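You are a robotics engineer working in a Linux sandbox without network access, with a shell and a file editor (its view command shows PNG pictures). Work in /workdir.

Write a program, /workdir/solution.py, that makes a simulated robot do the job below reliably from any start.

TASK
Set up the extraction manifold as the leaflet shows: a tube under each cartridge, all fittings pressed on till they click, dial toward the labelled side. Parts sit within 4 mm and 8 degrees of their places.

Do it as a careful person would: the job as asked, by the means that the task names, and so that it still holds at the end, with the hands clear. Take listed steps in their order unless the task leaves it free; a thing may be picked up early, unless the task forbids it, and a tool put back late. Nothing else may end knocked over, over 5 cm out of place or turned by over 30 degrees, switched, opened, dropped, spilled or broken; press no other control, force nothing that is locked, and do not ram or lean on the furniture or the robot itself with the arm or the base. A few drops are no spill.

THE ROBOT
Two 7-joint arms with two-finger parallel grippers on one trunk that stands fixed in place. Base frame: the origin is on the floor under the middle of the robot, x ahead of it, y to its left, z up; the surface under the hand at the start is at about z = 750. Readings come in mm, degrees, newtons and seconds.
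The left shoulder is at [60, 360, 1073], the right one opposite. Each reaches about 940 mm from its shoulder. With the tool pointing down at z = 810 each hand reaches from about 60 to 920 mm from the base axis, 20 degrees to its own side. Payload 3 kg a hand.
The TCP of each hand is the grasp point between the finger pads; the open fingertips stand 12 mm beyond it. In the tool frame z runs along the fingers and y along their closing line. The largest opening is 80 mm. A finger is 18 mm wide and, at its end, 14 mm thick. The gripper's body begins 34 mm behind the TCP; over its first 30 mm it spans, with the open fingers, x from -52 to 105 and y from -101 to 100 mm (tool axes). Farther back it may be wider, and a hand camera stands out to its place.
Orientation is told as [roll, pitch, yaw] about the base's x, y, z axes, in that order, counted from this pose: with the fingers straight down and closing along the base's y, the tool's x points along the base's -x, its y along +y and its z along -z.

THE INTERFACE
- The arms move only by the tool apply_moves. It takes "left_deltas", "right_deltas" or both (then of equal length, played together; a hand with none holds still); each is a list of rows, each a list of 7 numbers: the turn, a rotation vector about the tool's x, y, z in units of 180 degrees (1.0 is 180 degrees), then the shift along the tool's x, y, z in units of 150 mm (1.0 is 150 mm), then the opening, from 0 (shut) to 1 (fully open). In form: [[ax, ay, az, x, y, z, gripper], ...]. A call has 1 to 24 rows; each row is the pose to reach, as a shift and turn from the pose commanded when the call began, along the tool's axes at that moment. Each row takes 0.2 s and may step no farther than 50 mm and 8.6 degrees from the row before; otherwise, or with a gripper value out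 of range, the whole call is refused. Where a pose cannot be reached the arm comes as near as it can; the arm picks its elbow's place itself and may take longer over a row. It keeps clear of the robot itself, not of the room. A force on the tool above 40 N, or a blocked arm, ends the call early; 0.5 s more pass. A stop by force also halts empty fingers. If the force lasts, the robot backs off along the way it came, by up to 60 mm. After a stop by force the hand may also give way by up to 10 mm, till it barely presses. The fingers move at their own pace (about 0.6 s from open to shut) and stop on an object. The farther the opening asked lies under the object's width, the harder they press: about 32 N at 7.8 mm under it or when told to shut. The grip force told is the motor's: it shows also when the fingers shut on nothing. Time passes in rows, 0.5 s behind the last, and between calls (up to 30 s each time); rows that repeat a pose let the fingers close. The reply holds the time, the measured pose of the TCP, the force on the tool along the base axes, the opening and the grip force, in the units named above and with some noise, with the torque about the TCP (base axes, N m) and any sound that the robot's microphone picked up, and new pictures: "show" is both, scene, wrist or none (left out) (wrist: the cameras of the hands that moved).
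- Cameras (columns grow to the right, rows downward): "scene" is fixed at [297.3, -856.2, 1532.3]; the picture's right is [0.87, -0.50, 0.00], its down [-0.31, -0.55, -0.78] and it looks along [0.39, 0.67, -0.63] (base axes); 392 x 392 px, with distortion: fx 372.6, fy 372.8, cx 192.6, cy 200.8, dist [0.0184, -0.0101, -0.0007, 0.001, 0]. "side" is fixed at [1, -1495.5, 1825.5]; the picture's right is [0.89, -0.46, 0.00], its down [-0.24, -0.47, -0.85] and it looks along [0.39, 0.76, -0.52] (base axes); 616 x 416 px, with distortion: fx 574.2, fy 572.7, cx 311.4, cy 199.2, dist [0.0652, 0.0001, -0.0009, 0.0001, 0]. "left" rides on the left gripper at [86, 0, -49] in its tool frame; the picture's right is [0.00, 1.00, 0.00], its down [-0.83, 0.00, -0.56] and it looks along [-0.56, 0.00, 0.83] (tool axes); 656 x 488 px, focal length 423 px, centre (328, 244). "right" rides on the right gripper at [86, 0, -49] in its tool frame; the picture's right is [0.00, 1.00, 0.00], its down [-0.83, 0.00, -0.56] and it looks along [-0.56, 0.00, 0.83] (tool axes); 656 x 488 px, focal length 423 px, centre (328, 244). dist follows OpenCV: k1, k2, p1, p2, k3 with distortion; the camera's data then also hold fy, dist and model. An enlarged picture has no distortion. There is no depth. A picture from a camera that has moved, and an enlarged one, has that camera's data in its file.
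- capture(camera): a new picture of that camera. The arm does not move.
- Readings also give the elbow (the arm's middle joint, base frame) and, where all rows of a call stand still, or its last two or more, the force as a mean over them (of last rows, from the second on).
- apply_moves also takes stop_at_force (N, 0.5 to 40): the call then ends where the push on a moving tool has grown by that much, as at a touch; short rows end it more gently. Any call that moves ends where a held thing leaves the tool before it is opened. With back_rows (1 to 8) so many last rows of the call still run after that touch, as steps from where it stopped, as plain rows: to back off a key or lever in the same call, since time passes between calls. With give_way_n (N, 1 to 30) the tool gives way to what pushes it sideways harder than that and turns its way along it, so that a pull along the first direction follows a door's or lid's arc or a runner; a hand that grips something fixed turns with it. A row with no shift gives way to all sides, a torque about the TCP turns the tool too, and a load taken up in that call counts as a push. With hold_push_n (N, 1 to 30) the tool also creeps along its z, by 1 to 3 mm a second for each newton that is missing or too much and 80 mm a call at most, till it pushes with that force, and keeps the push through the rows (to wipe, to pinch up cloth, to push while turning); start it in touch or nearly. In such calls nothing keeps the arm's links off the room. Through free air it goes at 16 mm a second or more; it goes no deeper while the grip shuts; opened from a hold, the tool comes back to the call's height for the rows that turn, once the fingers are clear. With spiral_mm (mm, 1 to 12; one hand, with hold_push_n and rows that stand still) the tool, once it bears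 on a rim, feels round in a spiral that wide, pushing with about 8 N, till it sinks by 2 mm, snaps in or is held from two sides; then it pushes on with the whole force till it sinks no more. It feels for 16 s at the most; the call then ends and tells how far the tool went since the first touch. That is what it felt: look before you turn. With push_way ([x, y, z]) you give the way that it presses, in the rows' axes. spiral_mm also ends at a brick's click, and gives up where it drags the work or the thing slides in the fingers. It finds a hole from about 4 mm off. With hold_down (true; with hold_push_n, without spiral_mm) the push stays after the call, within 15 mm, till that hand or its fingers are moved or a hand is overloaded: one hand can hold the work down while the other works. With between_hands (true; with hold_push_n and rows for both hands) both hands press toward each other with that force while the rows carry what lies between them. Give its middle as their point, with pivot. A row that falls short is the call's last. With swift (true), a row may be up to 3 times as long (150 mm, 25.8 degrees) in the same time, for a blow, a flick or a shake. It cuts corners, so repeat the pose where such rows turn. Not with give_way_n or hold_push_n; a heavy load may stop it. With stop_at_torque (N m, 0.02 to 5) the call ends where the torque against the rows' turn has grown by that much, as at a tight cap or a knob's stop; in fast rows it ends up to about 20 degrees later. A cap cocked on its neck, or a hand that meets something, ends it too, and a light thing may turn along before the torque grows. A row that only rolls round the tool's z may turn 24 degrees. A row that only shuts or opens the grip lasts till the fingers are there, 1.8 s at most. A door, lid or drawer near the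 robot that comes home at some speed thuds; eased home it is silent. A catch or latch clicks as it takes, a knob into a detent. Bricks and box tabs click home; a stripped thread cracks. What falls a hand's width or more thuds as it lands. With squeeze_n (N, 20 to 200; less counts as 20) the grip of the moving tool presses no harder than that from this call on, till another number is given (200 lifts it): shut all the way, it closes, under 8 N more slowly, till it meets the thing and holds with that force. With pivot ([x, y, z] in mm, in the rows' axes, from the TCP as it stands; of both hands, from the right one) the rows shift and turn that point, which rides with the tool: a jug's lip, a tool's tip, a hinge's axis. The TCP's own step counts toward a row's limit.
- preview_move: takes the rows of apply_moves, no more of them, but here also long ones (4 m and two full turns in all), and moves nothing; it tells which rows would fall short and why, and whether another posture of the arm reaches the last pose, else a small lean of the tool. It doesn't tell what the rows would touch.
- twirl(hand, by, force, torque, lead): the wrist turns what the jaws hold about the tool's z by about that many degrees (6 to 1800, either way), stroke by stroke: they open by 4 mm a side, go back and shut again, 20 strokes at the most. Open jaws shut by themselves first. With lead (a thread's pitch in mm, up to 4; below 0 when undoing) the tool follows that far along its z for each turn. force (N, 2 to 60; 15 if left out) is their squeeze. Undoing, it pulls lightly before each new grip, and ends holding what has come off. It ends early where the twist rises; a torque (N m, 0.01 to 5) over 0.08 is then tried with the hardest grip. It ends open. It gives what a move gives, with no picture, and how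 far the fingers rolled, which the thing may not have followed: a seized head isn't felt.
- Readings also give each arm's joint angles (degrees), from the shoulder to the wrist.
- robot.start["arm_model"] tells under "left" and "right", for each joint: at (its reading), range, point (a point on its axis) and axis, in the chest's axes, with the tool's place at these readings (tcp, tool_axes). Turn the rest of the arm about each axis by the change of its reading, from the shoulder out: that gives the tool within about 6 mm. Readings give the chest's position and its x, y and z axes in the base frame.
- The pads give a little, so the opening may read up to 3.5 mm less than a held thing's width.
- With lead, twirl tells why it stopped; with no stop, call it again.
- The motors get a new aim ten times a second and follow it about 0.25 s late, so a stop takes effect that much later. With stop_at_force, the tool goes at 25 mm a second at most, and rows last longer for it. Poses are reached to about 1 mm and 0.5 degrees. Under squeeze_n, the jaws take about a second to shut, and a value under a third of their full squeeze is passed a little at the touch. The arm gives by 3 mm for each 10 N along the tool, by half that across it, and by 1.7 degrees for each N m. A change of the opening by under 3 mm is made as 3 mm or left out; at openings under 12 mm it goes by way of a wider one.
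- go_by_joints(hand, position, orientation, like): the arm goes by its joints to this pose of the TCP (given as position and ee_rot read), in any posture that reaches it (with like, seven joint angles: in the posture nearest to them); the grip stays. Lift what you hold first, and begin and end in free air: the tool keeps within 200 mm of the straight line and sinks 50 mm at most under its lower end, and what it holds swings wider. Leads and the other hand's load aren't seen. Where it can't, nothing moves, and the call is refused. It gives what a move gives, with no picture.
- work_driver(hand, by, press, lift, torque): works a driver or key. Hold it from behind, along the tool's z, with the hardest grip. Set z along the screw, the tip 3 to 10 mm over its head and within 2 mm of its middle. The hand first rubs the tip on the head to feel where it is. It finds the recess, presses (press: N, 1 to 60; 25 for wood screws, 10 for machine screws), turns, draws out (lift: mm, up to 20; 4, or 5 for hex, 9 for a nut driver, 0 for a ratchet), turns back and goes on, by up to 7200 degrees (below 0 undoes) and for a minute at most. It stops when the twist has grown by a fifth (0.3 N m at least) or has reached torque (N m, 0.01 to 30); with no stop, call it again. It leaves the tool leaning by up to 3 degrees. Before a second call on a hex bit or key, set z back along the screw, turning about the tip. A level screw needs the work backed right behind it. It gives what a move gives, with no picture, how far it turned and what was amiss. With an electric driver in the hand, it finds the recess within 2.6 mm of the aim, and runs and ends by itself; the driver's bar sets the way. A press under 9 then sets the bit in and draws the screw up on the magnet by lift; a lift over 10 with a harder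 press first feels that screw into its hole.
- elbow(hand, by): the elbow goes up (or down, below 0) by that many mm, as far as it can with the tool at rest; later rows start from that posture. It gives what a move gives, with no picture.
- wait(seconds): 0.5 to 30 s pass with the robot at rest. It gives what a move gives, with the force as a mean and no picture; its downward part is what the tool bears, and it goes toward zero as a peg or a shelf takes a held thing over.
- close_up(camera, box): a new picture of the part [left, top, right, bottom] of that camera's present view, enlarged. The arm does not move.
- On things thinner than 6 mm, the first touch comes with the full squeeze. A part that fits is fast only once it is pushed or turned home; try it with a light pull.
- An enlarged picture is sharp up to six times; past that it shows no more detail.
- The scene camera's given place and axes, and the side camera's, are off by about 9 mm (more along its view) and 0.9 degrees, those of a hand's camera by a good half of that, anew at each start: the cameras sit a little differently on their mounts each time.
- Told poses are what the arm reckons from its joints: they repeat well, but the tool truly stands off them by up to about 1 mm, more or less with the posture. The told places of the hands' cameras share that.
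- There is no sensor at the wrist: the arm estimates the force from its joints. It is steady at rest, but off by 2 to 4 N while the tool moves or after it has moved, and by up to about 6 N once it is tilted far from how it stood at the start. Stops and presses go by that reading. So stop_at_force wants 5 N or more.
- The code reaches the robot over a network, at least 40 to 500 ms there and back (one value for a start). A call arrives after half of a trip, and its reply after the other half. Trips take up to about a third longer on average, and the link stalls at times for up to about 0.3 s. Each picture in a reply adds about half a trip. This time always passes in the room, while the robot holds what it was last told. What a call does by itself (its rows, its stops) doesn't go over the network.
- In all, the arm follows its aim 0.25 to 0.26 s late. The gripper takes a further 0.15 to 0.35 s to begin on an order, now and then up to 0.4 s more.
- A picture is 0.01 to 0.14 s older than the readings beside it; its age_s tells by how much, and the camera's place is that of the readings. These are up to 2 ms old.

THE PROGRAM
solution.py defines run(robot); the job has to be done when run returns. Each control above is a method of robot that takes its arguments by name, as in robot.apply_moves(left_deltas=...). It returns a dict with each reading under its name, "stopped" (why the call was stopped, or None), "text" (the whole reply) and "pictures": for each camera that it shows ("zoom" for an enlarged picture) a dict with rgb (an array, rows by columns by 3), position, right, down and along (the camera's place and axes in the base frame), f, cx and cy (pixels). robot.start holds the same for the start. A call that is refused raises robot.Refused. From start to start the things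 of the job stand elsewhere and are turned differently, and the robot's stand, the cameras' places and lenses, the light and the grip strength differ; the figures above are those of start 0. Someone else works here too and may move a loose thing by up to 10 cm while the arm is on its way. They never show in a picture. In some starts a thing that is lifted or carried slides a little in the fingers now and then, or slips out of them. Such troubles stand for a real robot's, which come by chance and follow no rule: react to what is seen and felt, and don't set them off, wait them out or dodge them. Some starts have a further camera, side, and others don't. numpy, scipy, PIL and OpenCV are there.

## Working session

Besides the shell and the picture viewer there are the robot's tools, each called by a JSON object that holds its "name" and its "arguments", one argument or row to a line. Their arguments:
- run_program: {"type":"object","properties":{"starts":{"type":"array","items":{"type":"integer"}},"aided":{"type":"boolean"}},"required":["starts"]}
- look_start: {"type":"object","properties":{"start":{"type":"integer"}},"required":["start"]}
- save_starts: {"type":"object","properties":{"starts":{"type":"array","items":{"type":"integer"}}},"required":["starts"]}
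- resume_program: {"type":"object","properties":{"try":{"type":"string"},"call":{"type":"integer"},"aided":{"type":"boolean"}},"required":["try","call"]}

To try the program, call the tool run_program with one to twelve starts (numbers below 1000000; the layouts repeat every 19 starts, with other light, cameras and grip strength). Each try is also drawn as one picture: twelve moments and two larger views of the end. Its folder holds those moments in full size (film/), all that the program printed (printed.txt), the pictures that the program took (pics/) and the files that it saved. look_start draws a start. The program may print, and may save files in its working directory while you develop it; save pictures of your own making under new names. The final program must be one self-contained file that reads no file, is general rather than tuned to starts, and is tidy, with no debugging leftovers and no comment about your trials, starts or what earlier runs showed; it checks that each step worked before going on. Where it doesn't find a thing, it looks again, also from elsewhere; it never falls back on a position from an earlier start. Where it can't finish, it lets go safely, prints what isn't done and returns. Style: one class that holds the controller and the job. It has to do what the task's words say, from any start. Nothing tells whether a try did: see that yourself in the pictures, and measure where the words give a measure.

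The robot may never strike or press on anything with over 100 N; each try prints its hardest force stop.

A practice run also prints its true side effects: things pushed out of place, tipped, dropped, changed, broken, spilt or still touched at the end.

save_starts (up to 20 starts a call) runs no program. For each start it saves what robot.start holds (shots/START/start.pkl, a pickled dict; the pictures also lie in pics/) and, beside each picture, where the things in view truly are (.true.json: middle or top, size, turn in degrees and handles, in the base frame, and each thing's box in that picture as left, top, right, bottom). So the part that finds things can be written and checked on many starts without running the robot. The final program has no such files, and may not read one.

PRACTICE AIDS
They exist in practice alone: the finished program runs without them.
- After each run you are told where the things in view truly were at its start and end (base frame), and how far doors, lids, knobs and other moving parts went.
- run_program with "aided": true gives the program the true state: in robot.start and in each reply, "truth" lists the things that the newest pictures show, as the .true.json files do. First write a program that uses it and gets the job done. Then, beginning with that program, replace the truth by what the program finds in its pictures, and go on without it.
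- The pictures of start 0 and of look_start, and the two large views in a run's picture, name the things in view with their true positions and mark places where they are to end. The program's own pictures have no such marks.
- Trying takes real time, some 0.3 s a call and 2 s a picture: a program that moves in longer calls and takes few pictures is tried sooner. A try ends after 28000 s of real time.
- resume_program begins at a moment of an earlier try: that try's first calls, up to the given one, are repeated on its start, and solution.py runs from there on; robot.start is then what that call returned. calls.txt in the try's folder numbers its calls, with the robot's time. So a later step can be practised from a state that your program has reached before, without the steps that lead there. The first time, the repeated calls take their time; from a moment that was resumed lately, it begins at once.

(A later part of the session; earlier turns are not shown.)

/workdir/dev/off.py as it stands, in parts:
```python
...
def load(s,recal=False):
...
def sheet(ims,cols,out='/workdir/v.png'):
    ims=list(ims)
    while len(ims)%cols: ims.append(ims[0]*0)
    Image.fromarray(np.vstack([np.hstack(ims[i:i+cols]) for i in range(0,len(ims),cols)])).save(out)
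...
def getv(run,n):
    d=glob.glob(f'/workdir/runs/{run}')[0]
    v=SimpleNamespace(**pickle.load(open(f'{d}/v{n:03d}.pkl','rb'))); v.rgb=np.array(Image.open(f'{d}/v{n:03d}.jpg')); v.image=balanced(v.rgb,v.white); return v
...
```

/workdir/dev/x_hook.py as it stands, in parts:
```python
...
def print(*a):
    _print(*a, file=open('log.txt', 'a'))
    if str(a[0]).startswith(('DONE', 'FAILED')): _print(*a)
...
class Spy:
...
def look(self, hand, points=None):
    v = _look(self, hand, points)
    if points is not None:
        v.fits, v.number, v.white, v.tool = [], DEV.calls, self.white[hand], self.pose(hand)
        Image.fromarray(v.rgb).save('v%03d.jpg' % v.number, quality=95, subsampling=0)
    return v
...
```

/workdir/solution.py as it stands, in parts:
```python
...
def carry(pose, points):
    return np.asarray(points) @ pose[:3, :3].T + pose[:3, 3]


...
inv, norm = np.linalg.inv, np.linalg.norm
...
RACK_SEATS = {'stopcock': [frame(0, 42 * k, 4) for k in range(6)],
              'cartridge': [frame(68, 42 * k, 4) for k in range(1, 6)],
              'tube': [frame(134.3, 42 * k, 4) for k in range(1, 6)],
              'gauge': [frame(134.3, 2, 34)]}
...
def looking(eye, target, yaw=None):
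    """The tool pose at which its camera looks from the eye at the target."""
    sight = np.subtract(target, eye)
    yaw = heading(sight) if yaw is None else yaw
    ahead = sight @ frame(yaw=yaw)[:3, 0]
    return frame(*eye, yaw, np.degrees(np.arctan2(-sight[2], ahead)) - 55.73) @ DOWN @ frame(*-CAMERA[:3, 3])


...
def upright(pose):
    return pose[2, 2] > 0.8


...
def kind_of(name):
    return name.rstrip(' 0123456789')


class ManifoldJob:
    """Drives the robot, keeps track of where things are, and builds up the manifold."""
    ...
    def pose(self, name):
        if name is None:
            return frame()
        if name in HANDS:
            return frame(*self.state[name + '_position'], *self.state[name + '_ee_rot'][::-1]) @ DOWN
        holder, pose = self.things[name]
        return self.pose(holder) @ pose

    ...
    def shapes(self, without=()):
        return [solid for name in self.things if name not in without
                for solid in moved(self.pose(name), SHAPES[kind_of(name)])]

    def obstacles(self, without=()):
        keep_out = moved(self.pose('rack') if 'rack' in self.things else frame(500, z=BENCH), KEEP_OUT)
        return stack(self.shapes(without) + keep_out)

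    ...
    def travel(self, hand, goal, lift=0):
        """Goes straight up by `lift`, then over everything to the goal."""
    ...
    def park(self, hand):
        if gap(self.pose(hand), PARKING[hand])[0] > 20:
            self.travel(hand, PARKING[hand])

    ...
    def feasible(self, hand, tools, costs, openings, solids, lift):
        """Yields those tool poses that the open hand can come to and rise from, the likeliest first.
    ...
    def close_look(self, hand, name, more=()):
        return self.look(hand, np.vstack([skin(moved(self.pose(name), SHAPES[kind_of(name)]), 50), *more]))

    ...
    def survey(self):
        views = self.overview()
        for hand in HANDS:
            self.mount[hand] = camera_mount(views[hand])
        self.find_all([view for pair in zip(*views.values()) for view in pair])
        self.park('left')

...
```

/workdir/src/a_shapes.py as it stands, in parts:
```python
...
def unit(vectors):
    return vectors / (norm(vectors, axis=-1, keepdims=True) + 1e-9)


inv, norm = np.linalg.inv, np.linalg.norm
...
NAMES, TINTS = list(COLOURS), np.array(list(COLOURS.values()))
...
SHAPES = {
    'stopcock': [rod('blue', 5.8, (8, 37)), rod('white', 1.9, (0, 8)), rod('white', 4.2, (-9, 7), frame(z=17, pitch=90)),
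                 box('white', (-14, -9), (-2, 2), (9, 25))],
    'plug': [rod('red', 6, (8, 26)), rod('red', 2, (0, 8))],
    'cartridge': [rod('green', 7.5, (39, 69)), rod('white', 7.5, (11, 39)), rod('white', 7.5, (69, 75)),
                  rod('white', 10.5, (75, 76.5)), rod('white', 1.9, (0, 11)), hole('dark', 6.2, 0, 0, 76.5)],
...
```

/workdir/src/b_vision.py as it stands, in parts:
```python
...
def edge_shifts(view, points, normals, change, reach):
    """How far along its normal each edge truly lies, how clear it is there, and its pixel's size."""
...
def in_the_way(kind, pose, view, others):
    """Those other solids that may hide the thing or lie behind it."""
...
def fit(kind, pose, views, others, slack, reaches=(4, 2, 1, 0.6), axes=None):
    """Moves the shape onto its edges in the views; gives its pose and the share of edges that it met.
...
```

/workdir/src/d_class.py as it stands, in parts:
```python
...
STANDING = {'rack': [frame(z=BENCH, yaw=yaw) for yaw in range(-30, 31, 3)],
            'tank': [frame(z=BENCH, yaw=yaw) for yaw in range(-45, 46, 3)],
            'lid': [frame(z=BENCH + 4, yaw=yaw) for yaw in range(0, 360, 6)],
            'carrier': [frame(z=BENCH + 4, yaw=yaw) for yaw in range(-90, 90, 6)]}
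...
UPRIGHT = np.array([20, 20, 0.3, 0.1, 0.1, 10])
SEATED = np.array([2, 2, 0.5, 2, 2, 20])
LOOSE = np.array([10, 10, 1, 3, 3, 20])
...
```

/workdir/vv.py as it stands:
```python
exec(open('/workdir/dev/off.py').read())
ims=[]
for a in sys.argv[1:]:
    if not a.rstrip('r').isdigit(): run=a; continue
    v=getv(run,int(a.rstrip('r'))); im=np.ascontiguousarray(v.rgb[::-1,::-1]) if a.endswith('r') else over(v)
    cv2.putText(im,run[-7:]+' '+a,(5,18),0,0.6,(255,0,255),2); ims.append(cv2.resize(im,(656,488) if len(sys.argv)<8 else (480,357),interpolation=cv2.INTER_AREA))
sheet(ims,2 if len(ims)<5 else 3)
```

{"name": "run_program", "arguments": {
  "starts": [4,5,6]
}}

```text
start 4: the program ran to its end; ended at 59 s after 31 calls; force stops 0; side effects: spe rack is still touched; picture: runs/012_start4/film.png
truly, at the start (base frame, mm): glass manifold tank middle [566.0, -205.0, 811.0], turned -90.0 degrees; white tube carrier middle [467.0, -526.0, 805.0], turned -93.0 degrees; white manifold lid middle [582.0, -532.0, 775.0], turned -93.0 degrees; amber test tube middle [596.0, 194.0, 804.0], turned -90.0 degrees; amber test tube middle [596.0, 152.0, 804.0], turned -90.0 degrees; amber test tube middle [596.0, 110.0, 804.0], turned -90.0 degrees; amber test tube middle [596.0, 68.0, 804.0], turned -90.0 degrees; amber test tube middle [596.0, 26.0, 804.0], turned -90.0 degrees; blue stopcock middle [385.0, 25.0, 755.0], turned 14.0 degrees; green sorbent cartridge middle [369.0, 78.0, 759.0], turned 30.0 degrees; blue stopcock middle [379.0, 143.0, 755.0], turned -44.0 degrees; green sorbent cartridge middle [443.0, 236.0, 759.0], turned -153.0 degrees; blue stopcock middle [418.0, -73.0, 755.0], turned 18.0 degrees; green sorbent cartridge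 middle [530.0, 110.0, 792.0], turned -90.0 degrees; blue stopcock middle [481.0, -91.0, 755.0], turned 164.0 degrees; green sorbent cartridge middle [530.0, 68.0, 792.0], turned -90.0 degrees
truly, at the end (base frame, mm): glass manifold tank middle [566.0, -205.0, 811.0], turned -90.0 degrees; white tube carrier middle [570.0, -217.0, 923.0], turned -90.0 degrees; white manifold lid middle [582.0, -532.0, 775.0], turned -93.0 degrees; amber test tube middle [596.0, 194.0, 804.0], turned -90.0 degrees; amber test tube middle [596.0, 152.0, 804.0], turned -90.0 degrees; amber test tube middle [596.0, 110.0, 804.0], turned -90.0 degrees; amber test tube middle [596.0, 68.0, 804.0], turned -90.0 degrees; amber test tube middle [596.0, 26.0, 804.0], turned -90.0 degrees; blue stopcock middle [385.0, 25.0, 755.0], turned 14.0 degrees; green sorbent cartridge middle [369.0, 78.0, 759.0], turned 30.0 degrees; blue stopcock middle [379.0, 143.0, 755.0], turned -44.0 degrees; green sorbent cartridge middle [443.0, 236.0, 759.0], turned -153.0 degrees; blue stopcock middle [418.0, -73.0, 755.0], turned 18.0 degrees; green sorbent cartridge middle [530.0, 110.0, 792.0], turned -90.0 degrees; blue stopcock middle [481.0, -91.0, 755.0], turned 164.0 degrees; green sorbent cartridge middle [530.0, 68.0, 792.0], turned -90.0 degrees
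FAILED step 0 RuntimeError('the carrier does not go in')

start 5: the program ran to its end; ended at 46 s after 29 calls; force stops 0; side effects: spe rack is still touched; picture: runs/012_start5/film.png
truly, at the start (base frame, mm): glass manifold tank middle [617.0, -87.0, 811.0], turned -94.0 degrees; white tube carrier middle [525.0, -395.0, 805.0], turned -95.0 degrees; white manifold lid middle [639.0, -404.0, 775.0], turned -95.0 degrees; amber test tube middle [646.0, 294.0, 804.0], turned -90.0 degrees; amber test tube middle [646.0, 252.0, 804.0], turned -90.0 degrees; amber test tube middle [646.0, 210.0, 804.0], turned -90.0 degrees; amber test tube middle [646.0, 168.0, 804.0], turned -90.0 degrees; amber test tube middle [646.0, 126.0, 804.0], turned -90.0 degrees; blue stopcock middle [446.0, 257.0, 755.0], turned 95.0 degrees; green sorbent cartridge middle [607.0, 350.0, 759.0], turned -165.0 degrees; blue stopcock middle [395.0, 185.0, 755.0], turned 167.0 degrees; green sorbent cartridge middle [442.0, 87.0, 759.0], turned -49.0 degrees; blue stopcock middle [445.0, -15.0, 755.0], turned 14.0 degrees; green sorbent cartridge middle [580.0, 210.0, 792.0], turned -90.0 degrees; blue stopcock middle [465.0, 129.0, 755.0], turned -17.0 degrees; green sorbent cartridge middle [580.0, 168.0, 792.0], turned -90.0 degrees
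truly, at the end (base frame, mm): glass manifold tank middle [617.0, -87.0, 811.0], turned -94.0 degrees; white tube carrier middle [620.0, -99.0, 923.0], turned -94.0 degrees; white manifold lid middle [639.0, -404.0, 775.0], turned -95.0 degrees; amber test tube middle [646.0, 294.0, 804.0], turned -90.0 degrees; amber test tube middle [646.0, 252.0, 804.0], turned -90.0 degrees; amber test tube middle [646.0, 210.0, 804.0], turned -90.0 degrees; amber test tube middle [646.0, 168.0, 804.0], turned -90.0 degrees; amber test tube middle [646.0, 126.0, 804.0], turned -90.0 degrees; blue stopcock middle [446.0, 257.0, 755.0], turned 95.0 degrees; green sorbent cartridge middle [607.0, 350.0, 759.0], turned -165.0 degrees; blue stopcock middle [395.0, 185.0, 755.0], turned 167.0 degrees; green sorbent cartridge middle [442.0, 87.0, 759.0], turned -49.0 degrees; blue stopcock middle [445.0, -15.0, 755.0], turned 14.0 degrees; green sorbent cartridge middle [580.0, 210.0, 792.0], turned -90.0 degrees; blue stopcock middle [465.0, 129.0, 755.0], turned -17.0 degrees; green sorbent cartridge middle [580.0, 168.0, 792.0], turned -90.0 degrees
FAILED step 0 RuntimeError('the carrier does not go in')

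start 6: the program ran to its end; ended at 44 s after 26 calls; force stops 0; side effects: none; picture: runs/012_start6/film.png
truly, at the start (base frame, mm): glass manifold tank middle [623.0, -220.0, 811.0], turned -94.0 degrees; white tube carrier middle [516.0, -510.0, 805.0], turned -90.0 degrees; white manifold lid middle [631.0, -509.0, 775.0], turned -90.0 degrees; amber test tube middle [646.0, 194.0, 804.0], turned -90.0 degrees; amber test tube middle [646.0, 152.0, 804.0], turned -90.0 degrees; amber test tube middle [646.0, 110.0, 804.0], turned -90.0 degrees; amber test tube middle [646.0, 68.0, 804.0], turned -90.0 degrees; amber test tube middle [646.0, 26.0, 804.0], turned -90.0 degrees; blue stopcock middle [424.0, 232.0, 755.0], turned -141.0 degrees; green sorbent cartridge middle [626.0, 273.0, 759.0], turned 165.0 degrees; blue stopcock middle [493.0, 262.0, 755.0], turned 131.0 degrees; green sorbent cartridge middle [439.0, -203.0, 759.0], turned -167.0 degrees; blue stopcock middle [436.0, 160.0, 755.0], turned -20.0 degrees; green sorbent cartridge middle [580.0, 110.0, 792.0], turned -90.0 degrees; blue stopcock middle [553.0, 272.0, 755.0], turned -88.0 degrees; green sorbent cartridge middle [580.0, 68.0, 792.0], turned -90.0 degrees
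truly, at the end (base frame, mm): glass manifold tank middle [623.0, -220.0, 811.0], turned -94.0 degrees; white tube carrier middle [518.0, -510.0, 805.0], turned -87.0 degrees; white manifold lid middle [631.0, -509.0, 775.0], turned -90.0 degrees; amber test tube middle [646.0, 194.0, 804.0], turned -90.0 degrees; amber test tube middle [646.0, 152.0, 804.0], turned -90.0 degrees; amber test tube middle [646.0, 110.0, 804.0], turned -90.0 degrees; amber test tube middle [646.0, 68.0, 804.0], turned -90.0 degrees; amber test tube middle [646.0, 26.0, 804.0], turned -90.0 degrees; blue stopcock middle [424.0, 232.0, 755.0], turned -141.0 degrees; green sorbent cartridge middle [626.0, 273.0, 759.0], turned 165.0 degrees; blue stopcock middle [493.0, 262.0, 755.0], turned 131.0 degrees; green sorbent cartridge middle [439.0, -203.0, 759.0], turned -167.0 degrees; blue stopcock middle [436.0, 160.0, 755.0], turned -20.0 degrees; green sorbent cartridge middle [580.0, 110.0, 792.0], turned -90.0 degrees; blue stopcock middle [553.0, 272.0, 755.0], turned -88.0 degrees; green sorbent cartridge middle [580.0, 68.0, 792.0], turned -90.0 degrees
FAILED step 0 RuntimeError('the right arm was stopped on its way: stopped in row 5 (right hand): the held thing left the tool; the commanded pose is now the measured one')
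```

```bash
cd /workdir && tail -n +8 runs/012_start5/log.txt; tail -4 runs/012_start6/log.txt; tail -9 runs/012_start4/log.txt; ls runs/012_start5/v*.jpg; python vv.py 012_start5 25 25r 27 012_start4 29
```

```text
   #17 t33 r apply n7 {'swift': True} p[ 524.5 -395.4  907.1] F[1.3 0.3 0.1] o21.8 g0  
  fit v18 carrier 0.50 d[-1.  -0.1  0.2] r[-0.   0.  -0.2]
   #19 t34 r apply n3  p[ 523.7 -394.1  871.5] F[ 1.  -0.3  1.3] o21.8 g0  
   #20 t36 r apply n8 {'stop_at_force': 10} p[ 523.8 -394.8  848. ] F[-0.2 -0.7 -0.2] o21.8 g0  
   #21 t37 r apply n1  p[ 522.9 -395.5  846.8] F[ 0.8 -1.4 -1.1] o21.8 g0  
   #22 t38 r apply n1  p[ 523.  -395.5  846.8] F[ 1.1 -1.7 -1.1] o13.9 g34  
   #23 t39 r apply n1  p[ 522.9 -395.5  846.8] F[ 0.7 -1.3 -1.4] o13.9 g34  
   #24 t42 r apply n14 {'swift': True} p[619.  -97.1 976.2] F[ 1.  -0.4 -1.3] o13.9 g34  
  fit v25 carrier 0.52 d[-0.5 -0.8  1.3] r[-0.5  0.2 -0.5]
  fit v25 tank 0.48 d[-0.  -0.8 -0. ] r[-0.  -0.   0.5]
   #26 t44 r apply n2  p[ 617.4 -100.1  966.2] F[ 2.4 -1.1 -1.8] o13.9 g34  
  fit v27 carrier 0.54 d[-0.3  0.  -0. ] r[ 0.1 -0.1  0.2]
  fit v27 tank 0.45 d[ 0.3 -1.  -0. ] r[-0.  -0.  -0.7]
   #28 t44 r apply n1  p[618.9 -99.  967.3] F[ 0.7 -1.3 -1.7] o13.9 g34  
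   #29 t46 r apply n24 {'stop_at_force': 8} p[618.4 -98.7 964.8] F[ 1.5 -0.8 -0.8] o13.9 g34 stopped in row 7 (right hand): FORCE; the commanded pose now lies on the row's line, as far along as the tool got 
FAILED step 0 RuntimeError('the carrier does not go in') 
   #24 t41 r apply n1  p[ 516.  -510.1  846.8] F[ 0.  -1.1  1. ] o13.6 g43  
   #25 t42 r apply n1  p[ 516.  -510.1  846.8] F[-0.4 -1.   1.2] o13.6 g43  
   #26 t44 r apply n14 {'swift': True} p[ 516.8 -510.1  968.7] F[ 0.1  0.1 -0.4] o0.0 g30 stopped in row 5 (right hand): the held thing left the tool 
FAILED step 0 RuntimeError('the right arm was stopped on its way: stopped in row 5 (right hand): the held thing left the tool; the commanded pose is now the measured one') 
   #26 t54 r apply n14 {'swift': True} p[ 566.1 -214.   976.2] F[ 0.4 -1.8 -2.5] o13.8 g31  
  fit v27 carrier 0.52 d[-1.2 -0.7  2.1] r[-0.2  0.6 -0.4]
  fit v27 tank 0.46 d[ 0.8  1.3 -0. ] r[-0.  -0.  -0.3]
   #28 t56 r apply n2  p[ 567.6 -214.1  966. ] F[-0.5 -0.3 -3.1] o13.8 g32  
  fit v29 carrier 0.53 d[-0.7  0.3 -0. ] r[ 0.3 -0.1  0.4]
  fit v29 tank 0.41 d[-0.2 -2.8 -0. ] r[ 0.  -0.   0.1]
   #30 t57 r apply n1  p[ 568.5 -217.1  965.8] F[-0.6  0.1 -4.2] o13.8 g31  
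   #31 t59 r apply n24 {'stop_at_force': 8} p[ 568.8 -216.4  964.4] F[-0.1  0.  -1.9] o13.8 g31 stopped in row 6 (right hand): FORCE; the commanded pose now lies on the row's line, as far along as the tool got 
FAILED step 0 RuntimeError('the carrier does not go in') 
runs/012_start5/v018.jpg
runs/012_start5/v025.jpg
runs/012_start5/v027.jpg
```

View /workdir/v.png

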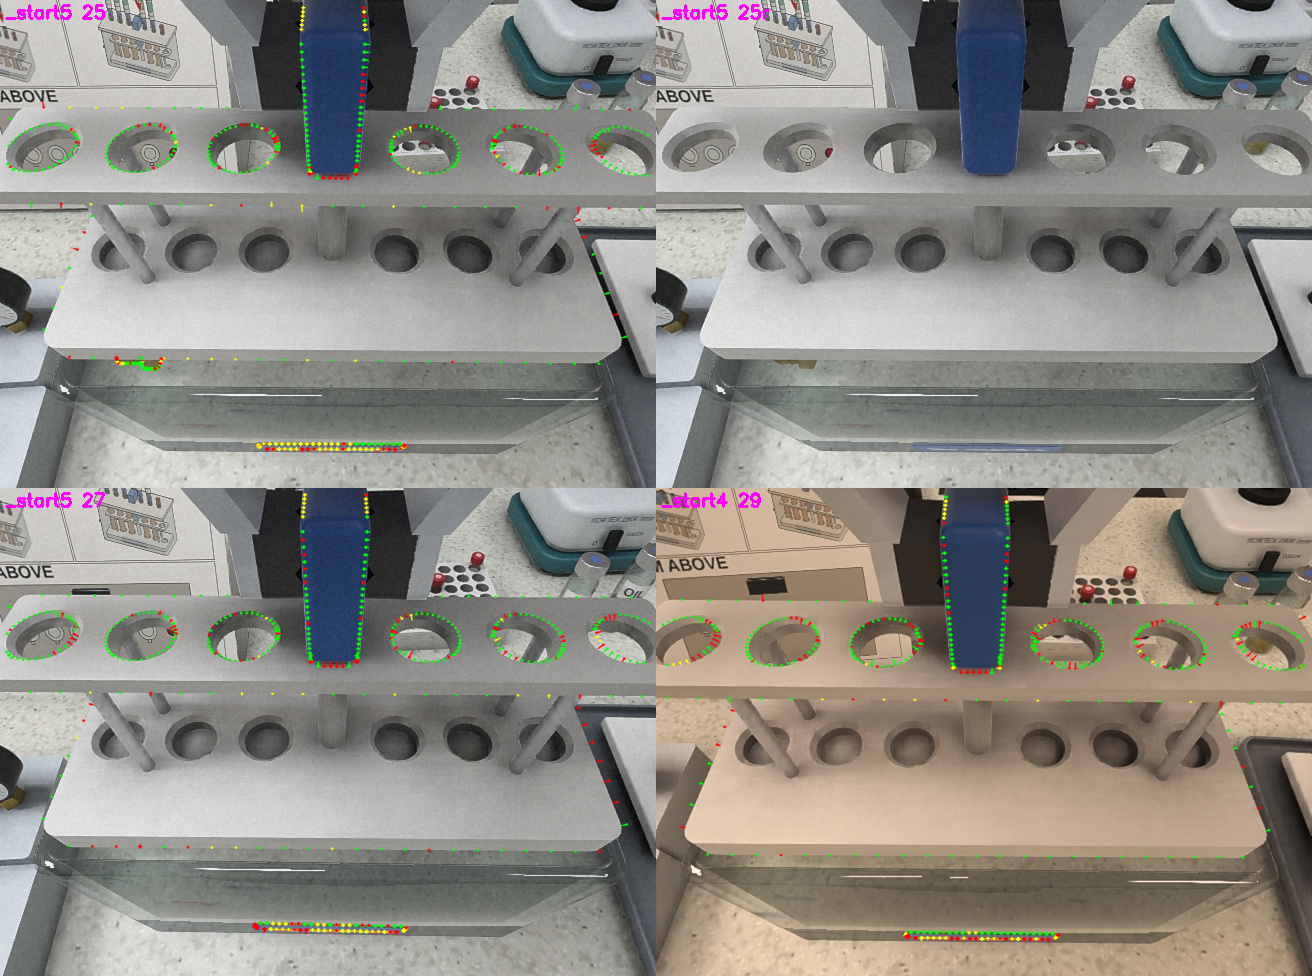

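```bash
cd /workdir && cat t14.py | head -60; cat > dev/x_cal.py <<'E'
HOOKED
def run(robot):
    job = ManifoldJob(Spy(robot)); job.survey()
    def first(kind, up):
        return min((n for n in job.things if kind_of(n) == kind and upright(job.pose(n)) == up), key=lambda n: job.pose(n)[0, 3])
    out = []
    for hand, targets in (('right', [('carrier', (0, 0, 55), 260), ('lid', (0, 0, 20), 250), ('lid', (20, 20, 25), 160), ('tank', (0, 0, 60), 300), ('gauge 1', (0, 0, 35), 170)]),
                          ('left', [(first('stopcock', False), (0, 0, 18), 150), ('plug 1', (0, 0, 13), 150), (first('cartridge', False), (0, 0, 38), 160),
                                    (first('cartridge', True), (0, 0, 55), 170), ('tube 3', (0, 0, 70), 170), ('rack', (30, 105, 20), 200)])):
        if hand == 'left': job.park('right')
        for name, point, dist in targets:
            c = carry(job.pose(name), point)
            eyes = [c + dist * np.array([-np.cos(np.radians(el)) * np.cos(np.radians(az)), -np.cos(np.radians(el)) * np.sin(np.radians(az)), np.sin(np.radians(el))])
                    for az in (-135, -90, -45, 0, 45, 90, 135) for el in (35, 55, 80)]
            tools = np.array([looking(e, c) for e in eyes])
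            ok = [k for k, a, b in job.feasible(hand, tools, np.zeros(len(tools)), [80] * len(tools), job.obstacles(), 10) if b - a < 0.01 and a < 3]
            ch = ok[:1]
            while len(ch) < min(5, len(ok)):
                ch.append(max(ok, key=lambda k: min(norm(eyes[k] - eyes[j]) for j in ch)))
            for k in sorted(ch):
                try: job.travel(hand, tools[k], 15)
                except Exception as e: print('skip', e); continue
                v = job.close_look(hand, name) if dist > 190 and name != 'rack' or kind_of(name) in RACK_SEATS else job.look(hand, carry(job.pose(name), point + np.array(list(itertools.product((-35, 35), (-35, 35), (-5, 5))))))
                v.fits = [dict(kind=kind_of(name), pose=job.pose(name), others=job.shapes([name]))]; v.name = name
                pickle.dump({k: x for k, x in vars(v).items() if k not in ('image', 'rgb')}, open('v%03d.pkl' % v.number, 'wb'))
                out.append((name, v.number))
    pickle.dump((out, job.things), open('cal.pkl', 'wb')); print('DONE', len(out))
E
(cat src/*.py dev/x_hook.py; tail -n +2 dev/x_cal.py) > solution.py; python -m py_compile solution.py
```

```text
exec(open('/workdir/dev/off.py').read())
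import inspect
src=open('/workdir/src/b_vision.py').read()
a=src.index('def outline'); b=src.index('def edge_shifts')
exec(src[a:b].replace('def outline','def outline2').replace("[kept]\n","[kept], own[kept].astype(int)\n"))
def collect(kind,insts,reach=2.5):
    "insts: (pose, views, others, slack)"
    sh=SHAPES[kind]; n=len(sh)*6; H=np.zeros((n,n)); g=np.zeros(n); cnt=np.zeros(n)
    for pose,views,others,slack in insts:
        pose,sc=fit(kind,pose,views,others,slack,(3,2,2))
        A=[];B=[];r=[];w=[]
        for v in views:
            P,N,ch,own=outline2(kind,pose,v,in_the_way(kind,pose,v,v.hand+others))
            if not len(P): continue
            s,cl,px=edge_shifts(v,P,N,ch,reach)
            for p,nn,o,si,c,pp,k in zip(P,N,own,s,cl,px,ch):
                if c<0.2: continue
                _,isrod,pl,half=sh[o]; T=pose@pl; q=carry(inv(T),p); m=nn@T[:3,:3]; row=np.zeros(n)
                if isrod:
                    row[o*6]=m[:2]@unit(q[:2]); row[o*6+1:o*6+3]=m[:2]
                else:
                    for ax in (0,1):
                        if abs(q[ax])>half[ax]-0.05: row[o*6+2*ax+(q[ax]>0)]=m[ax]
                if abs(q[2])>half[2]-0.05: row[o*6+4+(q[2]>0)]=m[2]
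                A.append(row); B.append(np.r_[nn,np.radians(np.cross(p-pose[:3,3],nn))]); r.append(si); w.append((1 if k.any() else .3)*min(c/.4,1)**2/(.12+.5*pp)**2/(1+(si/1.5)**2))
        if not A: continue
        A,B,r,w=map(np.array,(A,B,r,w)); w=w*min(1,200/len(w))
        Hb=B.T*w@B+np.diag(1/slack**2); C=A.T*w@B
        H+=A.T*w@A-C@inv(Hb)@C.T; g+=A.T*w@r-C@inv(Hb)@(B.T*w@r); cnt+=(np.abs(A)>0.3).sum(0)
    d=np.linalg.solve(H+np.eye(n)*4,g)
    print('==',kind,len(insts))
    for o,(c,isrod,pl,half) in enumerate(sh):
        if NAMES[c]=='glass': continue
        e=d[o*6:o*6+6]; k=cnt[o*6:o*6+6]
        lab=['r','cx','cy','','z0','z1'] if isrod else ['x0','x1','y0','y1','z0','z1']
        print('  %-6s'%NAMES[c],np.round(pl[:3,3],1).tolist(),np.round(half,1).tolist(),' '.join('%s%+.1f'%(l,x) for l,x,kk in zip(lab,e,k) if l and kk>20))
if __name__=='__main__':
    I={}
    for s in (0,1,2,3,4,6,7,9,10):
        job,V=load(s); job.things=pickle.load(open(f'dev/th{s}.pkl','rb'))
        for nme,(h,_) in job.things.items():
            k=kind_of(nme)
            if k=='gauge' and h is None: continue
            I.setdefault(k,[]).append((job.pose(nme),V,job.shapes([nme]),UPRIGHT if k in STANDING else SEATED if h else LOOSE))
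    for k in sys.argv[1:]: collect(k,I[k][:24])
```

{"name": "run_program", "arguments": {
  "starts": [4,5]
}}

```text
start 4: the program ran to its end; ended at 378 s after 194 calls; force stops 0; side effects: none; picture: runs/013_start4/film.png
truly, at the start (base frame, mm): glass manifold tank middle [566.0, -205.0, 811.0], turned -90.0 degrees; white tube carrier middle [467.0, -526.0, 805.0], turned -93.0 degrees; white manifold lid middle [582.0, -532.0, 775.0], turned -93.0 degrees; amber test tube middle [596.0, 194.0, 804.0], turned -90.0 degrees; amber test tube middle [596.0, 152.0, 804.0], turned -90.0 degrees; amber test tube middle [596.0, 110.0, 804.0], turned -90.0 degrees; amber test tube middle [596.0, 68.0, 804.0], turned -90.0 degrees; amber test tube middle [596.0, 26.0, 804.0], turned -90.0 degrees; blue stopcock middle [385.0, 25.0, 755.0], turned 14.0 degrees; green sorbent cartridge middle [369.0, 78.0, 759.0], turned 30.0 degrees; blue stopcock middle [379.0, 143.0, 755.0], turned -44.0 degrees; green sorbent cartridge middle [443.0, 236.0, 759.0], turned -153.0 degrees; blue stopcock middle [418.0, -73.0, 755.0], turned 18.0 degrees; green sorbent cartridge middle [530.0, 110.0, 792.0], turned -90.0 degrees; blue stopcock middle [481.0, -91.0, 755.0], turned 164.0 degrees; green sorbent cartridge middle [530.0, 68.0, 792.0], turned -90.0 degrees
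truly, at the end (base frame, mm): glass manifold tank middle [566.0, -205.0, 811.0], turned -90.0 degrees; white tube carrier middle [467.0, -526.0, 805.0], turned -93.0 degrees; white manifold lid middle [582.0, -532.0, 775.0], turned -93.0 degrees; amber test tube middle [596.0, 194.0, 804.0], turned -90.0 degrees; amber test tube middle [596.0, 152.0, 804.0], turned -90.0 degrees; amber test tube middle [596.0, 110.0, 804.0], turned -90.0 degrees; amber test tube middle [596.0, 68.0, 804.0], turned -90.0 degrees; amber test tube middle [596.0, 26.0, 804.0], turned -90.0 degrees; blue stopcock middle [385.0, 25.0, 755.0], turned 14.0 degrees; green sorbent cartridge middle [369.0, 78.0, 759.0], turned 30.0 degrees; blue stopcock middle [379.0, 143.0, 755.0], turned -44.0 degrees; green sorbent cartridge middle [443.0, 236.0, 759.0], turned -153.0 degrees; blue stopcock middle [418.0, -73.0, 755.0], turned 18.0 degrees; green sorbent cartridge middle [530.0, 110.0, 792.0], turned -90.0 degrees; blue stopcock middle [481.0, -91.0, 755.0], turned 164.0 degrees; green sorbent cartridge middle [530.0, 68.0, 792.0], turned -90.0 degrees
DONE 54

start 5: the program ran to its end; ended at 299 s after 186 calls; force stops 0; side effects: none; picture: runs/013_start5/film.png
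truly, at the start (base frame, mm): glass manifold tank middle [617.0, -87.0, 811.0], turned -94.0 degrees; white tube carrier middle [525.0, -395.0, 805.0], turned -95.0 degrees; white manifold lid middle [639.0, -404.0, 775.0], turned -95.0 degrees; amber test tube middle [646.0, 294.0, 804.0], turned -90.0 degrees; amber test tube middle [646.0, 252.0, 804.0], turned -90.0 degrees; amber test tube middle [646.0, 210.0, 804.0], turned -90.0 degrees; amber test tube middle [646.0, 168.0, 804.0], turned -90.0 degrees; amber test tube middle [646.0, 126.0, 804.0], turned -90.0 degrees; blue stopcock middle [446.0, 257.0, 755.0], turned 95.0 degrees; green sorbent cartridge middle [607.0, 350.0, 759.0], turned -165.0 degrees; blue stopcock middle [395.0, 185.0, 755.0], turned 167.0 degrees; green sorbent cartridge middle [442.0, 87.0, 759.0], turned -49.0 degrees; blue stopcock middle [445.0, -15.0, 755.0], turned 14.0 degrees; green sorbent cartridge middle [580.0, 210.0, 792.0], turned -90.0 degrees; blue stopcock middle [465.0, 129.0, 755.0], turned -17.0 degrees; green sorbent cartridge middle [580.0, 168.0, 792.0], turned -90.0 degrees
truly, at the end (base frame, mm): glass manifold tank middle [617.0, -87.0, 811.0], turned -94.0 degrees; white tube carrier middle [525.0, -395.0, 805.0], turned -95.0 degrees; white manifold lid middle [639.0, -404.0, 775.0], turned -95.0 degrees; amber test tube middle [646.0, 294.0, 804.0], turned -90.0 degrees; amber test tube middle [646.0, 252.0, 804.0], turned -90.0 degrees; amber test tube middle [646.0, 210.0, 804.0], turned -90.0 degrees; amber test tube middle [646.0, 168.0, 804.0], turned -90.0 degrees; amber test tube middle [646.0, 126.0, 804.0], turned -90.0 degrees; blue stopcock middle [446.0, 257.0, 755.0], turned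 95.0 degrees; green sorbent cartridge middle [607.0, 350.0, 759.0], turned -165.0 degrees; blue stopcock middle [395.0, 185.0, 755.0], turned 167.0 degrees; green sorbent cartridge middle [442.0, 87.0, 759.0], turned -49.0 degrees; blue stopcock middle [445.0, -15.0, 755.0], turned 14.0 degrees; green sorbent cartridge middle [580.0, 210.0, 792.0], turned -90.0 degrees; blue stopcock middle [465.0, 129.0, 755.0], turned -17.0 degrees; green sorbent cartridge middle [580.0, 168.0, 792.0], turned -90.0 degrees
DONE 53
```

```bash
cd /workdir && cat > t31.py <<'E'
exec(open('/workdir/dev/off.py').read())
out,th=pickle.load(open('runs/013_start5/cal.pkl','rb'))
print(out)
ims=[]
for key in sys.argv[1:]:
    L=[n for name,n in out if name.startswith(key)]
    for n in L[:5]:
        v=getv('013_start5',n); ims.append(cv2.resize(np.ascontiguousarray(v.rgb[::-1,::-1]),(394,293),interpolation=cv2.INTER_AREA))
sheet(ims,5)
E
python t31.py carrier tank gauge stop plug
```

```text
[('carrier', 18), ('carrier', 22), ('carrier', 26), ('carrier', 30), ('carrier', 32), ('lid', 35), ('lid', 39), ('lid', 43), ('lid', 45), ('lid', 49), ('lid', 53), ('lid', 57), ('lid', 59), ('lid', 61), ('lid', 65), ('tank', 67), ('tank', 70), ('tank', 72), ('tank', 74), ('tank', 76), ('gauge 1', 80), ('gauge 1', 83), ('gauge 1', 87), ('gauge 1', 89), ('gauge 1', 91), ('stopcock 2', 96), ('stopcock 2', 100), ('stopcock 2', 104), ('stopcock 2', 106), ('stopcock 2', 109), ('plug 1', 111), ('plug 1', 115), ('plug 1', 119), ('plug 1', 123), ('cartridge 4', 127), ('cartridge 4', 129), ('cartridge 4', 133), ('cartridge 4', 137), ('cartridge 4', 141), ('cartridge 3', 146), ('cartridge 3', 150), ('cartridge 3', 152), ('cartridge 3', 155), ('tube 3', 157), ('tube 3', 159), ('tube 3', 163), ('tube 3', 167), ('tube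 3', 171), ('rack', 173), ('rack', 177), ('rack', 181), ('rack', 183), ('rack', 186)]
```

View /workdir/v.png

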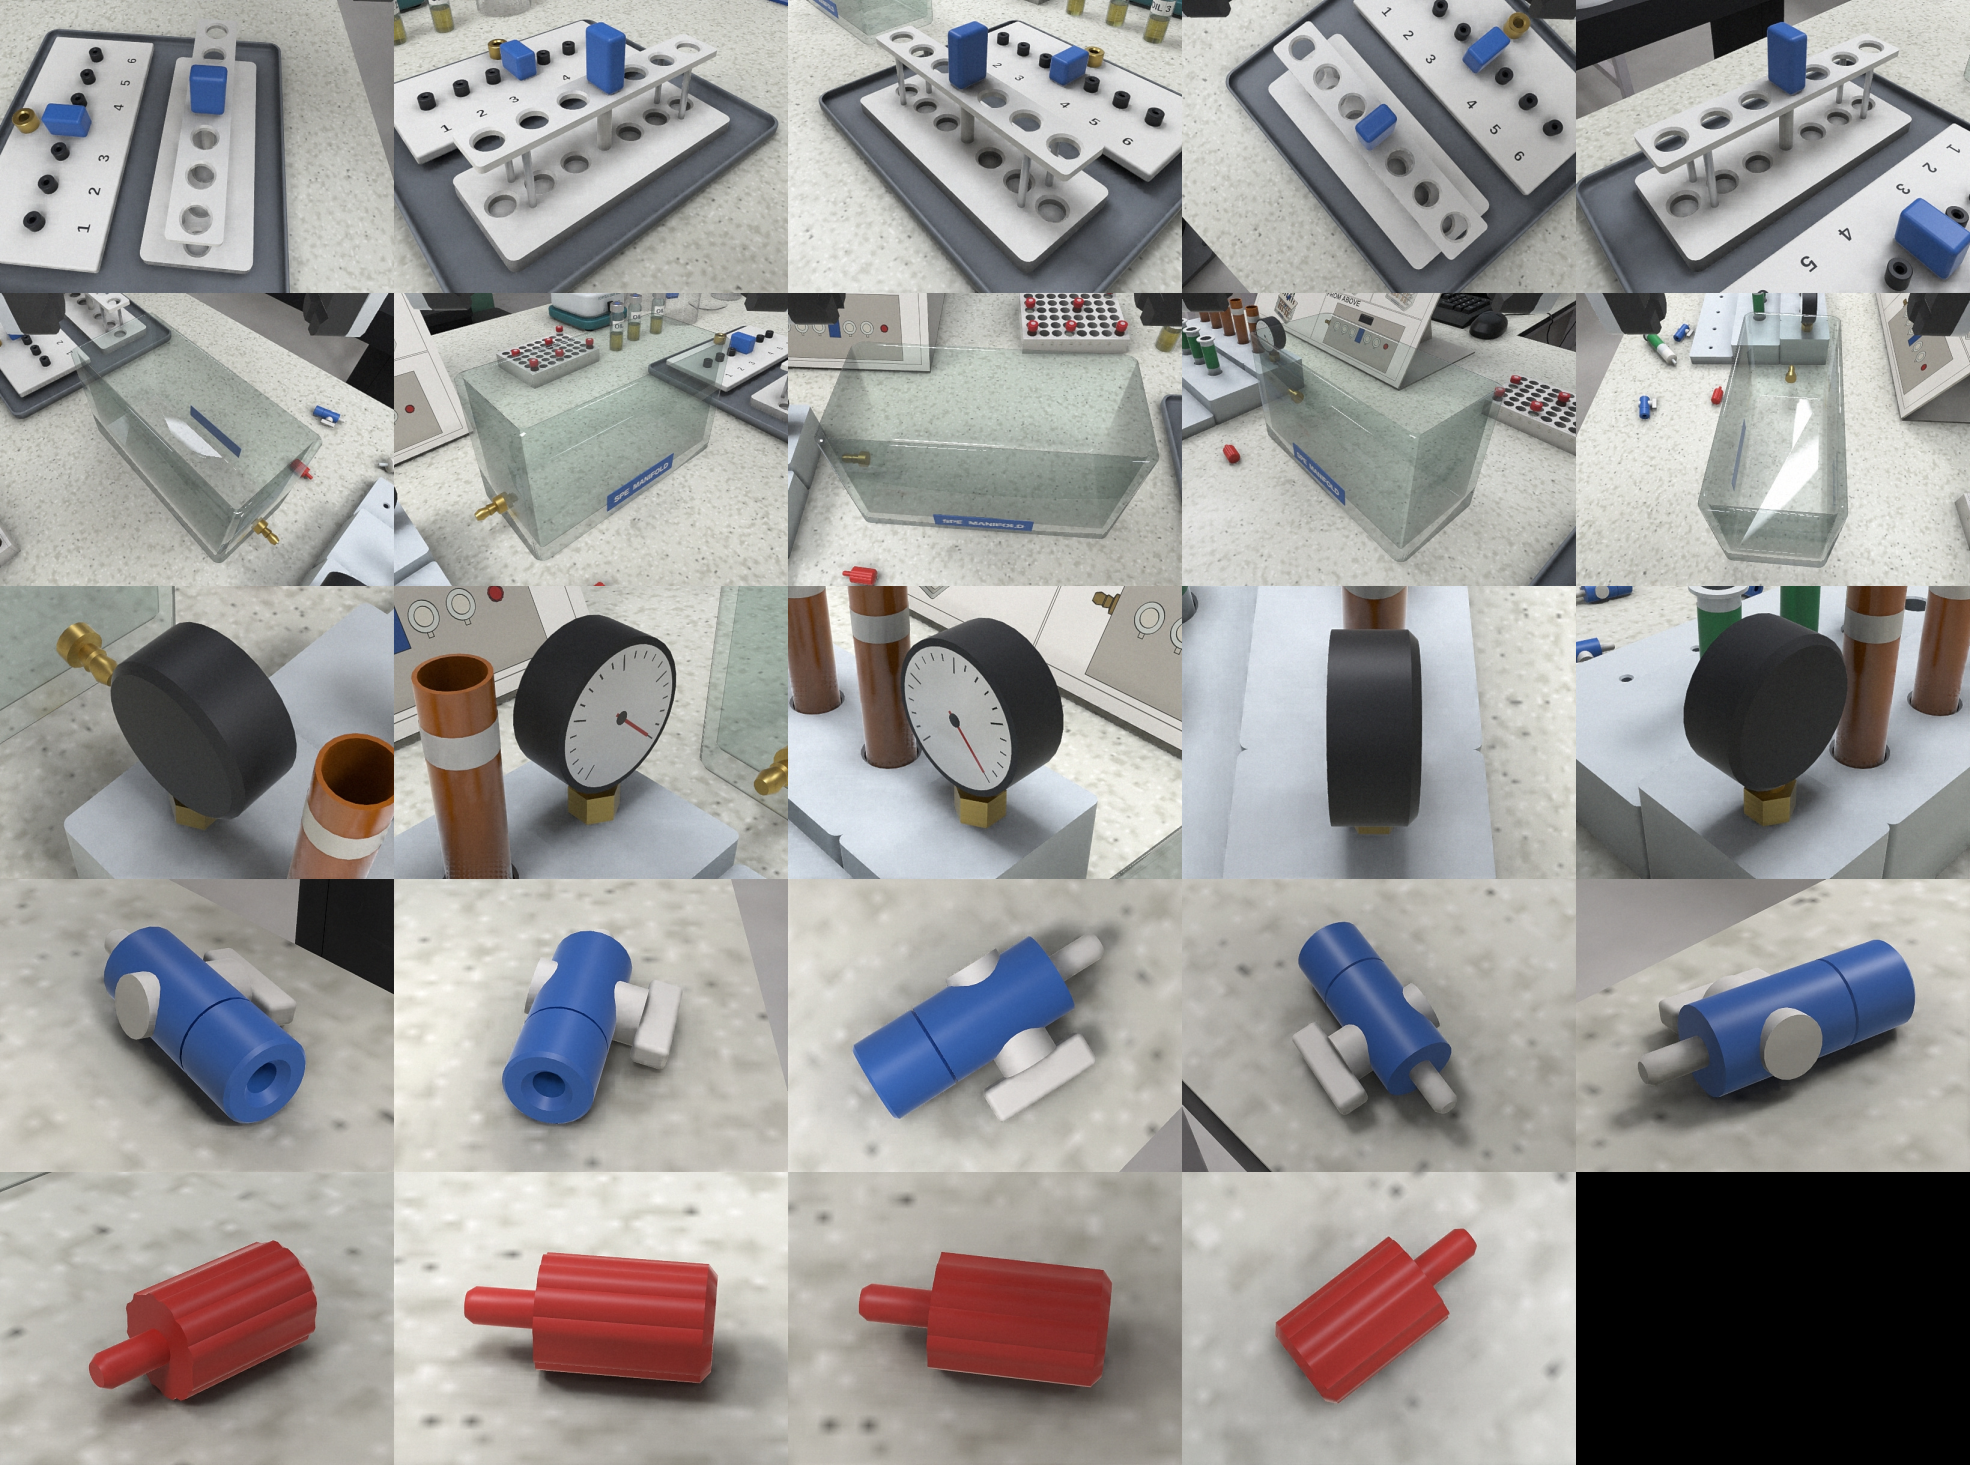

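```bash
cd /workdir && export OMP_NUM_THREADS=1 OPENBLAS_NUM_THREADS=1 && cat > t32.py <<'E'
exec(open('/workdir/dev/off.py').read())
src=open('/workdir/src/b_vision.py').read()
a=src.index('def outline'); b=src.index('def edge_shifts')
exec(src[a:b].replace('def outline','def outline2').replace("[kept]\n","[kept], own[kept].astype(int)\n"))
def collect(kind,insts,reach):
    sh=SHAPES[kind]; n=len(sh)*6; H=np.zeros((n,n)); g=np.zeros(n); cnt=np.zeros(n); scs=[]
    for pose,views,others,slack in insts:
        pose,sc=fit(kind,pose,views,others,slack,(3,2,1.5,1.5)); scs.append(round(sc,2))
        m_=6+3*len(views)
        A=[];B=[];r=[];w=[]
        for vi,v in enumerate(views):
            pv,_=fit(kind,pose,[v],others,np.array([.1,.1,.1,.01,.01,.01]),(2,1.5)); d=pv[:3,3]-pose[:3,3]
            P,N,ch,own=outline2(kind,pv,v,in_the_way(kind,pv,v,v.hand+others))
            if not len(P): continue
            s,cl,px=edge_shifts(v,P,N,ch,reach)
            for p,nn,o,si,c,pp,k in zip(P,N,own,s,cl,px,ch):
                if c<0.2: continue
                _,isrod,pl,half=sh[o]; T=pv@pl; q=carry(inv(T),p); m=nn@T[:3,:3]; row=np.zeros(n)
                if isrod:
                    row[o*6]=m[:2]@unit(q[:2]); row[o*6+1:o*6+3]=m[:2]
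                else:
                    for ax in (0,1):
                        if abs(q[ax])>half[ax]-0.05: row[o*6+2*ax+(q[ax]>0)]=m[ax]
                if abs(q[2])>half[2]-0.05: row[o*6+4+(q[2]>0)]=m[2]
                bb=np.zeros(m_); bb[:6]=np.r_[nn,np.radians(np.cross(p-pose[:3,3],nn))]; bb[6+3*vi:9+3*vi]=nn
                A.append(row); B.append(bb); r.append(si+nn@d); w.append((1 if k.any() else .3)*min(c/.4,1)**2/(.12+.5*pp)**2/(1+(si/reach)**2))
        A,B,r,w=map(np.array,(A,B,r,w)); w=w*min(1,400/len(w))
        Hb=B.T*w@B+np.diag(1/np.r_[slack,np.full(m_-6,0.3)]**2); C=A.T*w@B
        H+=A.T*w@A-C@inv(Hb)@C.T; g+=A.T*w@r-C@inv(Hb)@(B.T*w@r); cnt+=(np.abs(A)>0.3).sum(0)
    d=np.linalg.solve(H+np.eye(n)*2,g)
    print('==',kind,scs)
    for o,(c,isrod,pl,half) in enumerate(sh):
        if NAMES[c]=='glass': continue
        e=d[o*6:o*6+6]; k=cnt[o*6:o*6+6]
        lab=['r','cx','cy','','z0','z1'] if isrod else ['x0','x1','y0','y1','z0','z1']
        t=' '.join('%s%+.1f'%(l,x) for l,x,kk in zip(lab,e,k) if l and kk>15 and abs(x)>0.1)
        if t: print('  %-6s'%NAMES[c],np.round(pl[:3,3],1).tolist(),np.round(half,1).tolist(),t)
I={}
for run in ('013_start4','013_start5'):
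    out,th=pickle.load(open(f'runs/{run}/cal.pkl','rb'))
    for name in dict.fromkeys(n for n,_ in out):
        k=kind_of(name)
        if k not in sys.argv[2:]: continue
        V=[getv(run,n) for m,n in out if m==name]; f=V[0].fits[0]
        I.setdefault(k,[]).append((f['pose'],V,f['others'],UPRIGHT if k in STANDING else SEATED if th[name][0] else LOOSE))
if __name__=='__main__':
  for k in I: collect(k,I[k],float(sys.argv[1]))
E
(timeout 500 python t32.py 2 carrier lid tank rack > o1.txt &  timeout 500 python t32.py 1.2 stopcock plug cartridge tube gauge > o2.txt; wait); cat o1.txt o2.txt
```

```text
== carrier [0.51, 0.54]
  blue   [0.0, 0.0, 82.1] [11.0, 6.0, 19.1] x0-0.2 x1+0.3 y0-0.3 y1-0.4 z0+1.3
  white  [0.0, 0.0, 61.0] [17.0, 95.0, 2.0] x0+0.1 y0+0.2 y1-0.5 z0-0.6 z1+0.3
  white  [0.0, 0.0, 8.0] [39.5, 97.0, 3.0] x1+0.1 y0+0.4 y1-0.2 z0-0.4 z1+0.3
  grey   [0.0, 81.0, 62.5] [9.3, 9.3, 0.5] r-0.2 cx-0.2 cy+0.2 z1-0.2
  grey   [0.0, 53.0, 62.5] [9.3, 9.3, 0.5] r-0.2 cx-0.3 cy+0.2 z0-0.3 z1-0.4
  grey   [0.0, 25.0, 62.5] [9.3, 9.3, 0.5] r-0.2 cx-0.2 cy+0.3 z1-0.1
  grey   [0.0, -25.0, 62.5] [9.3, 9.3, 0.5] cy-0.6 z1+0.1
  grey   [0.0, -53.0, 62.5] [9.3, 9.3, 0.5] r-0.6 z1-0.5
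  grey   [0.0, -81.0, 62.5] [9.3, 9.3, 0.5] r-0.3 cy+0.5 z1-0.6
== lid [0.75, 0.73]
  blue   [0.0, 0.0, 29.7] [15.0, 8.0, 11.7] x0-0.2 x1+0.3 y0-0.1 y1+0.2 z0+1.0 z1-0.5
  white  [0.0, 0.0, 13.5] [50.0, 108.0, 4.5] y0+0.6 y1-0.6 z0+0.8 z1-0.8
  brass  [37.0, 0.0, 24.5] [8.5, 8.5, 6.5] r+0.3 cx-0.1 z1-0.5
  dark   [0.0, 81.0, 22.8] [5.6, 5.6, 4.8] r+0.3 cy-0.2 z0+0.2 z1-0.1
  dark   [0.0, 53.0, 22.8] [5.6, 5.6, 4.8] r+0.3 cy-0.1 z0+0.2 z1-0.2
  dark   [0.0, 25.0, 22.8] [5.6, 5.6, 4.8] r+0.3 z0+0.2
  dark   [0.0, -25.0, 22.8] [5.6, 5.6, 4.8] r+0.3 z0+0.2 z1-0.4
  dark   [0.0, -53.0, 22.8] [5.6, 5.6, 4.8] r+0.3 z0+0.3 z1-0.2
  dark   [0.0, -81.0, 22.8] [5.6, 5.6, 4.8] r+0.3 cy+0.1 z0+0.3
== tank [0.55, 0.61]
  blue   [-47.6, 0.0, 21.0] [0.1, 40.0, 9.0] x0+0.1 z0-0.4 z1+0.4
  brass  [0.0, 107.8, 30.0] [6.8, 6.8, 3.2] r-0.1 cy+0.1 z0+0.4
  brass  [0.0, 119.0, 30.0] [3.7, 3.7, 8.0] cy+0.2 z1-0.4
== rack [0.71, 0.73]
  dark   [0.0, 0.0, 12.7] [2.5, 2.5, 0.5] r-0.4 z1-0.3
  dark   [0.0, 42.0, 12.7] [2.5, 2.5, 0.5] cx+0.1 cy+0.2 z1-0.2
  dark   [0.0, 84.0, 12.7] [2.5, 2.5, 0.5] z1-0.3
  dark   [0.0, 126.0, 12.7] [2.5, 2.5, 0.5] r-0.1 cy-0.1 z1-0.3
  dark   [0.0, 210.0, 12.7] [2.5, 2.5, 0.5] r-0.4 z1-0.3
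  dark   [68.0, 42.0, 33.0] [8.3, 8.3, 0.5] r+0.8 cy+0.2
  dark   [68.0, 84.0, 33.0] [8.3, 8.3, 0.5] r+0.8 cx-0.1 z1+0.1
  dark   [68.0, 126.0, 33.0] [8.3, 8.3, 0.5] r+0.7 cx-0.2 z1+0.1
  dark   [68.0, 168.0, 33.0] [8.3, 8.3, 0.5] cx-0.1 z1-0.8
== gauge [0.75, 0.67]
  dark   [0.0, 0.0, 45.0] [21.0, 21.0, 9.0] r-0.2 cy+0.2 z0+0.3 z1-0.2
  white  [-8.6, 0.0, 45.0] [18.5, 18.5, 0.5] r+0.4 cy+0.2
  brass  [0.0, 0.0, 13.8] [7.0, 7.0, 3.8] cx+0.6 cy-0.3 z0+0.2
== stopcock [0.84, 0.86]
  blue   [0.0, 0.0, 22.5] [5.8, 5.8, 14.5] cy-0.1 z1-0.3
  white  [0.0, 0.0, 4.0] [1.9, 1.9, 4.0] cx-0.1 z0+0.3
  white  [-1.0, 0.0, 17.0] [4.2, 4.2, 8.0] z1-0.1
  white  [-11.5, 0.0, 17.0] [2.5, 2.0, 8.0] x1-0.3 y0+0.6 y1-0.2 z0+0.2 z1-0.2
== plug [0.82, 0.87]
  red    [0.0, 0.0, 17.0] [6.0, 6.0, 9.0] z1-0.4
  red    [0.0, 0.0, 4.0] [2.0, 2.0, 4.0] r-0.1 z0+0.3
== cartridge [0.85, 0.85, 0.83, 0.83]
  green  [0.0, 0.0, 54.0] [7.5, 7.5, 15.0] r+0.2 z0+0.1
  white  [0.0, 0.0, 25.0] [7.5, 7.5, 14.0] r+0.2 z1+0.1
  white  [0.0, 0.0, 72.0] [7.5, 7.5, 3.0] r+0.3
  white  [0.0, 0.0, 5.5] [1.9, 1.9, 5.5] z0+0.3
  dark   [0.0, 0.0, 76.0] [6.2, 6.2, 0.5] r+0.3
== tube [0.77, 0.77]
  amber  [0.0, 0.0, 43.0] [7.5, 7.5, 38.0] r+0.2
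  white  [0.0, 0.0, 85.0] [7.7, 7.7, 4.0] r+0.2 cy+0.1 z1+0.2
  amber  [0.0, 0.0, 94.2] [7.5, 7.5, 5.2] r+0.3 z1-0.3
```

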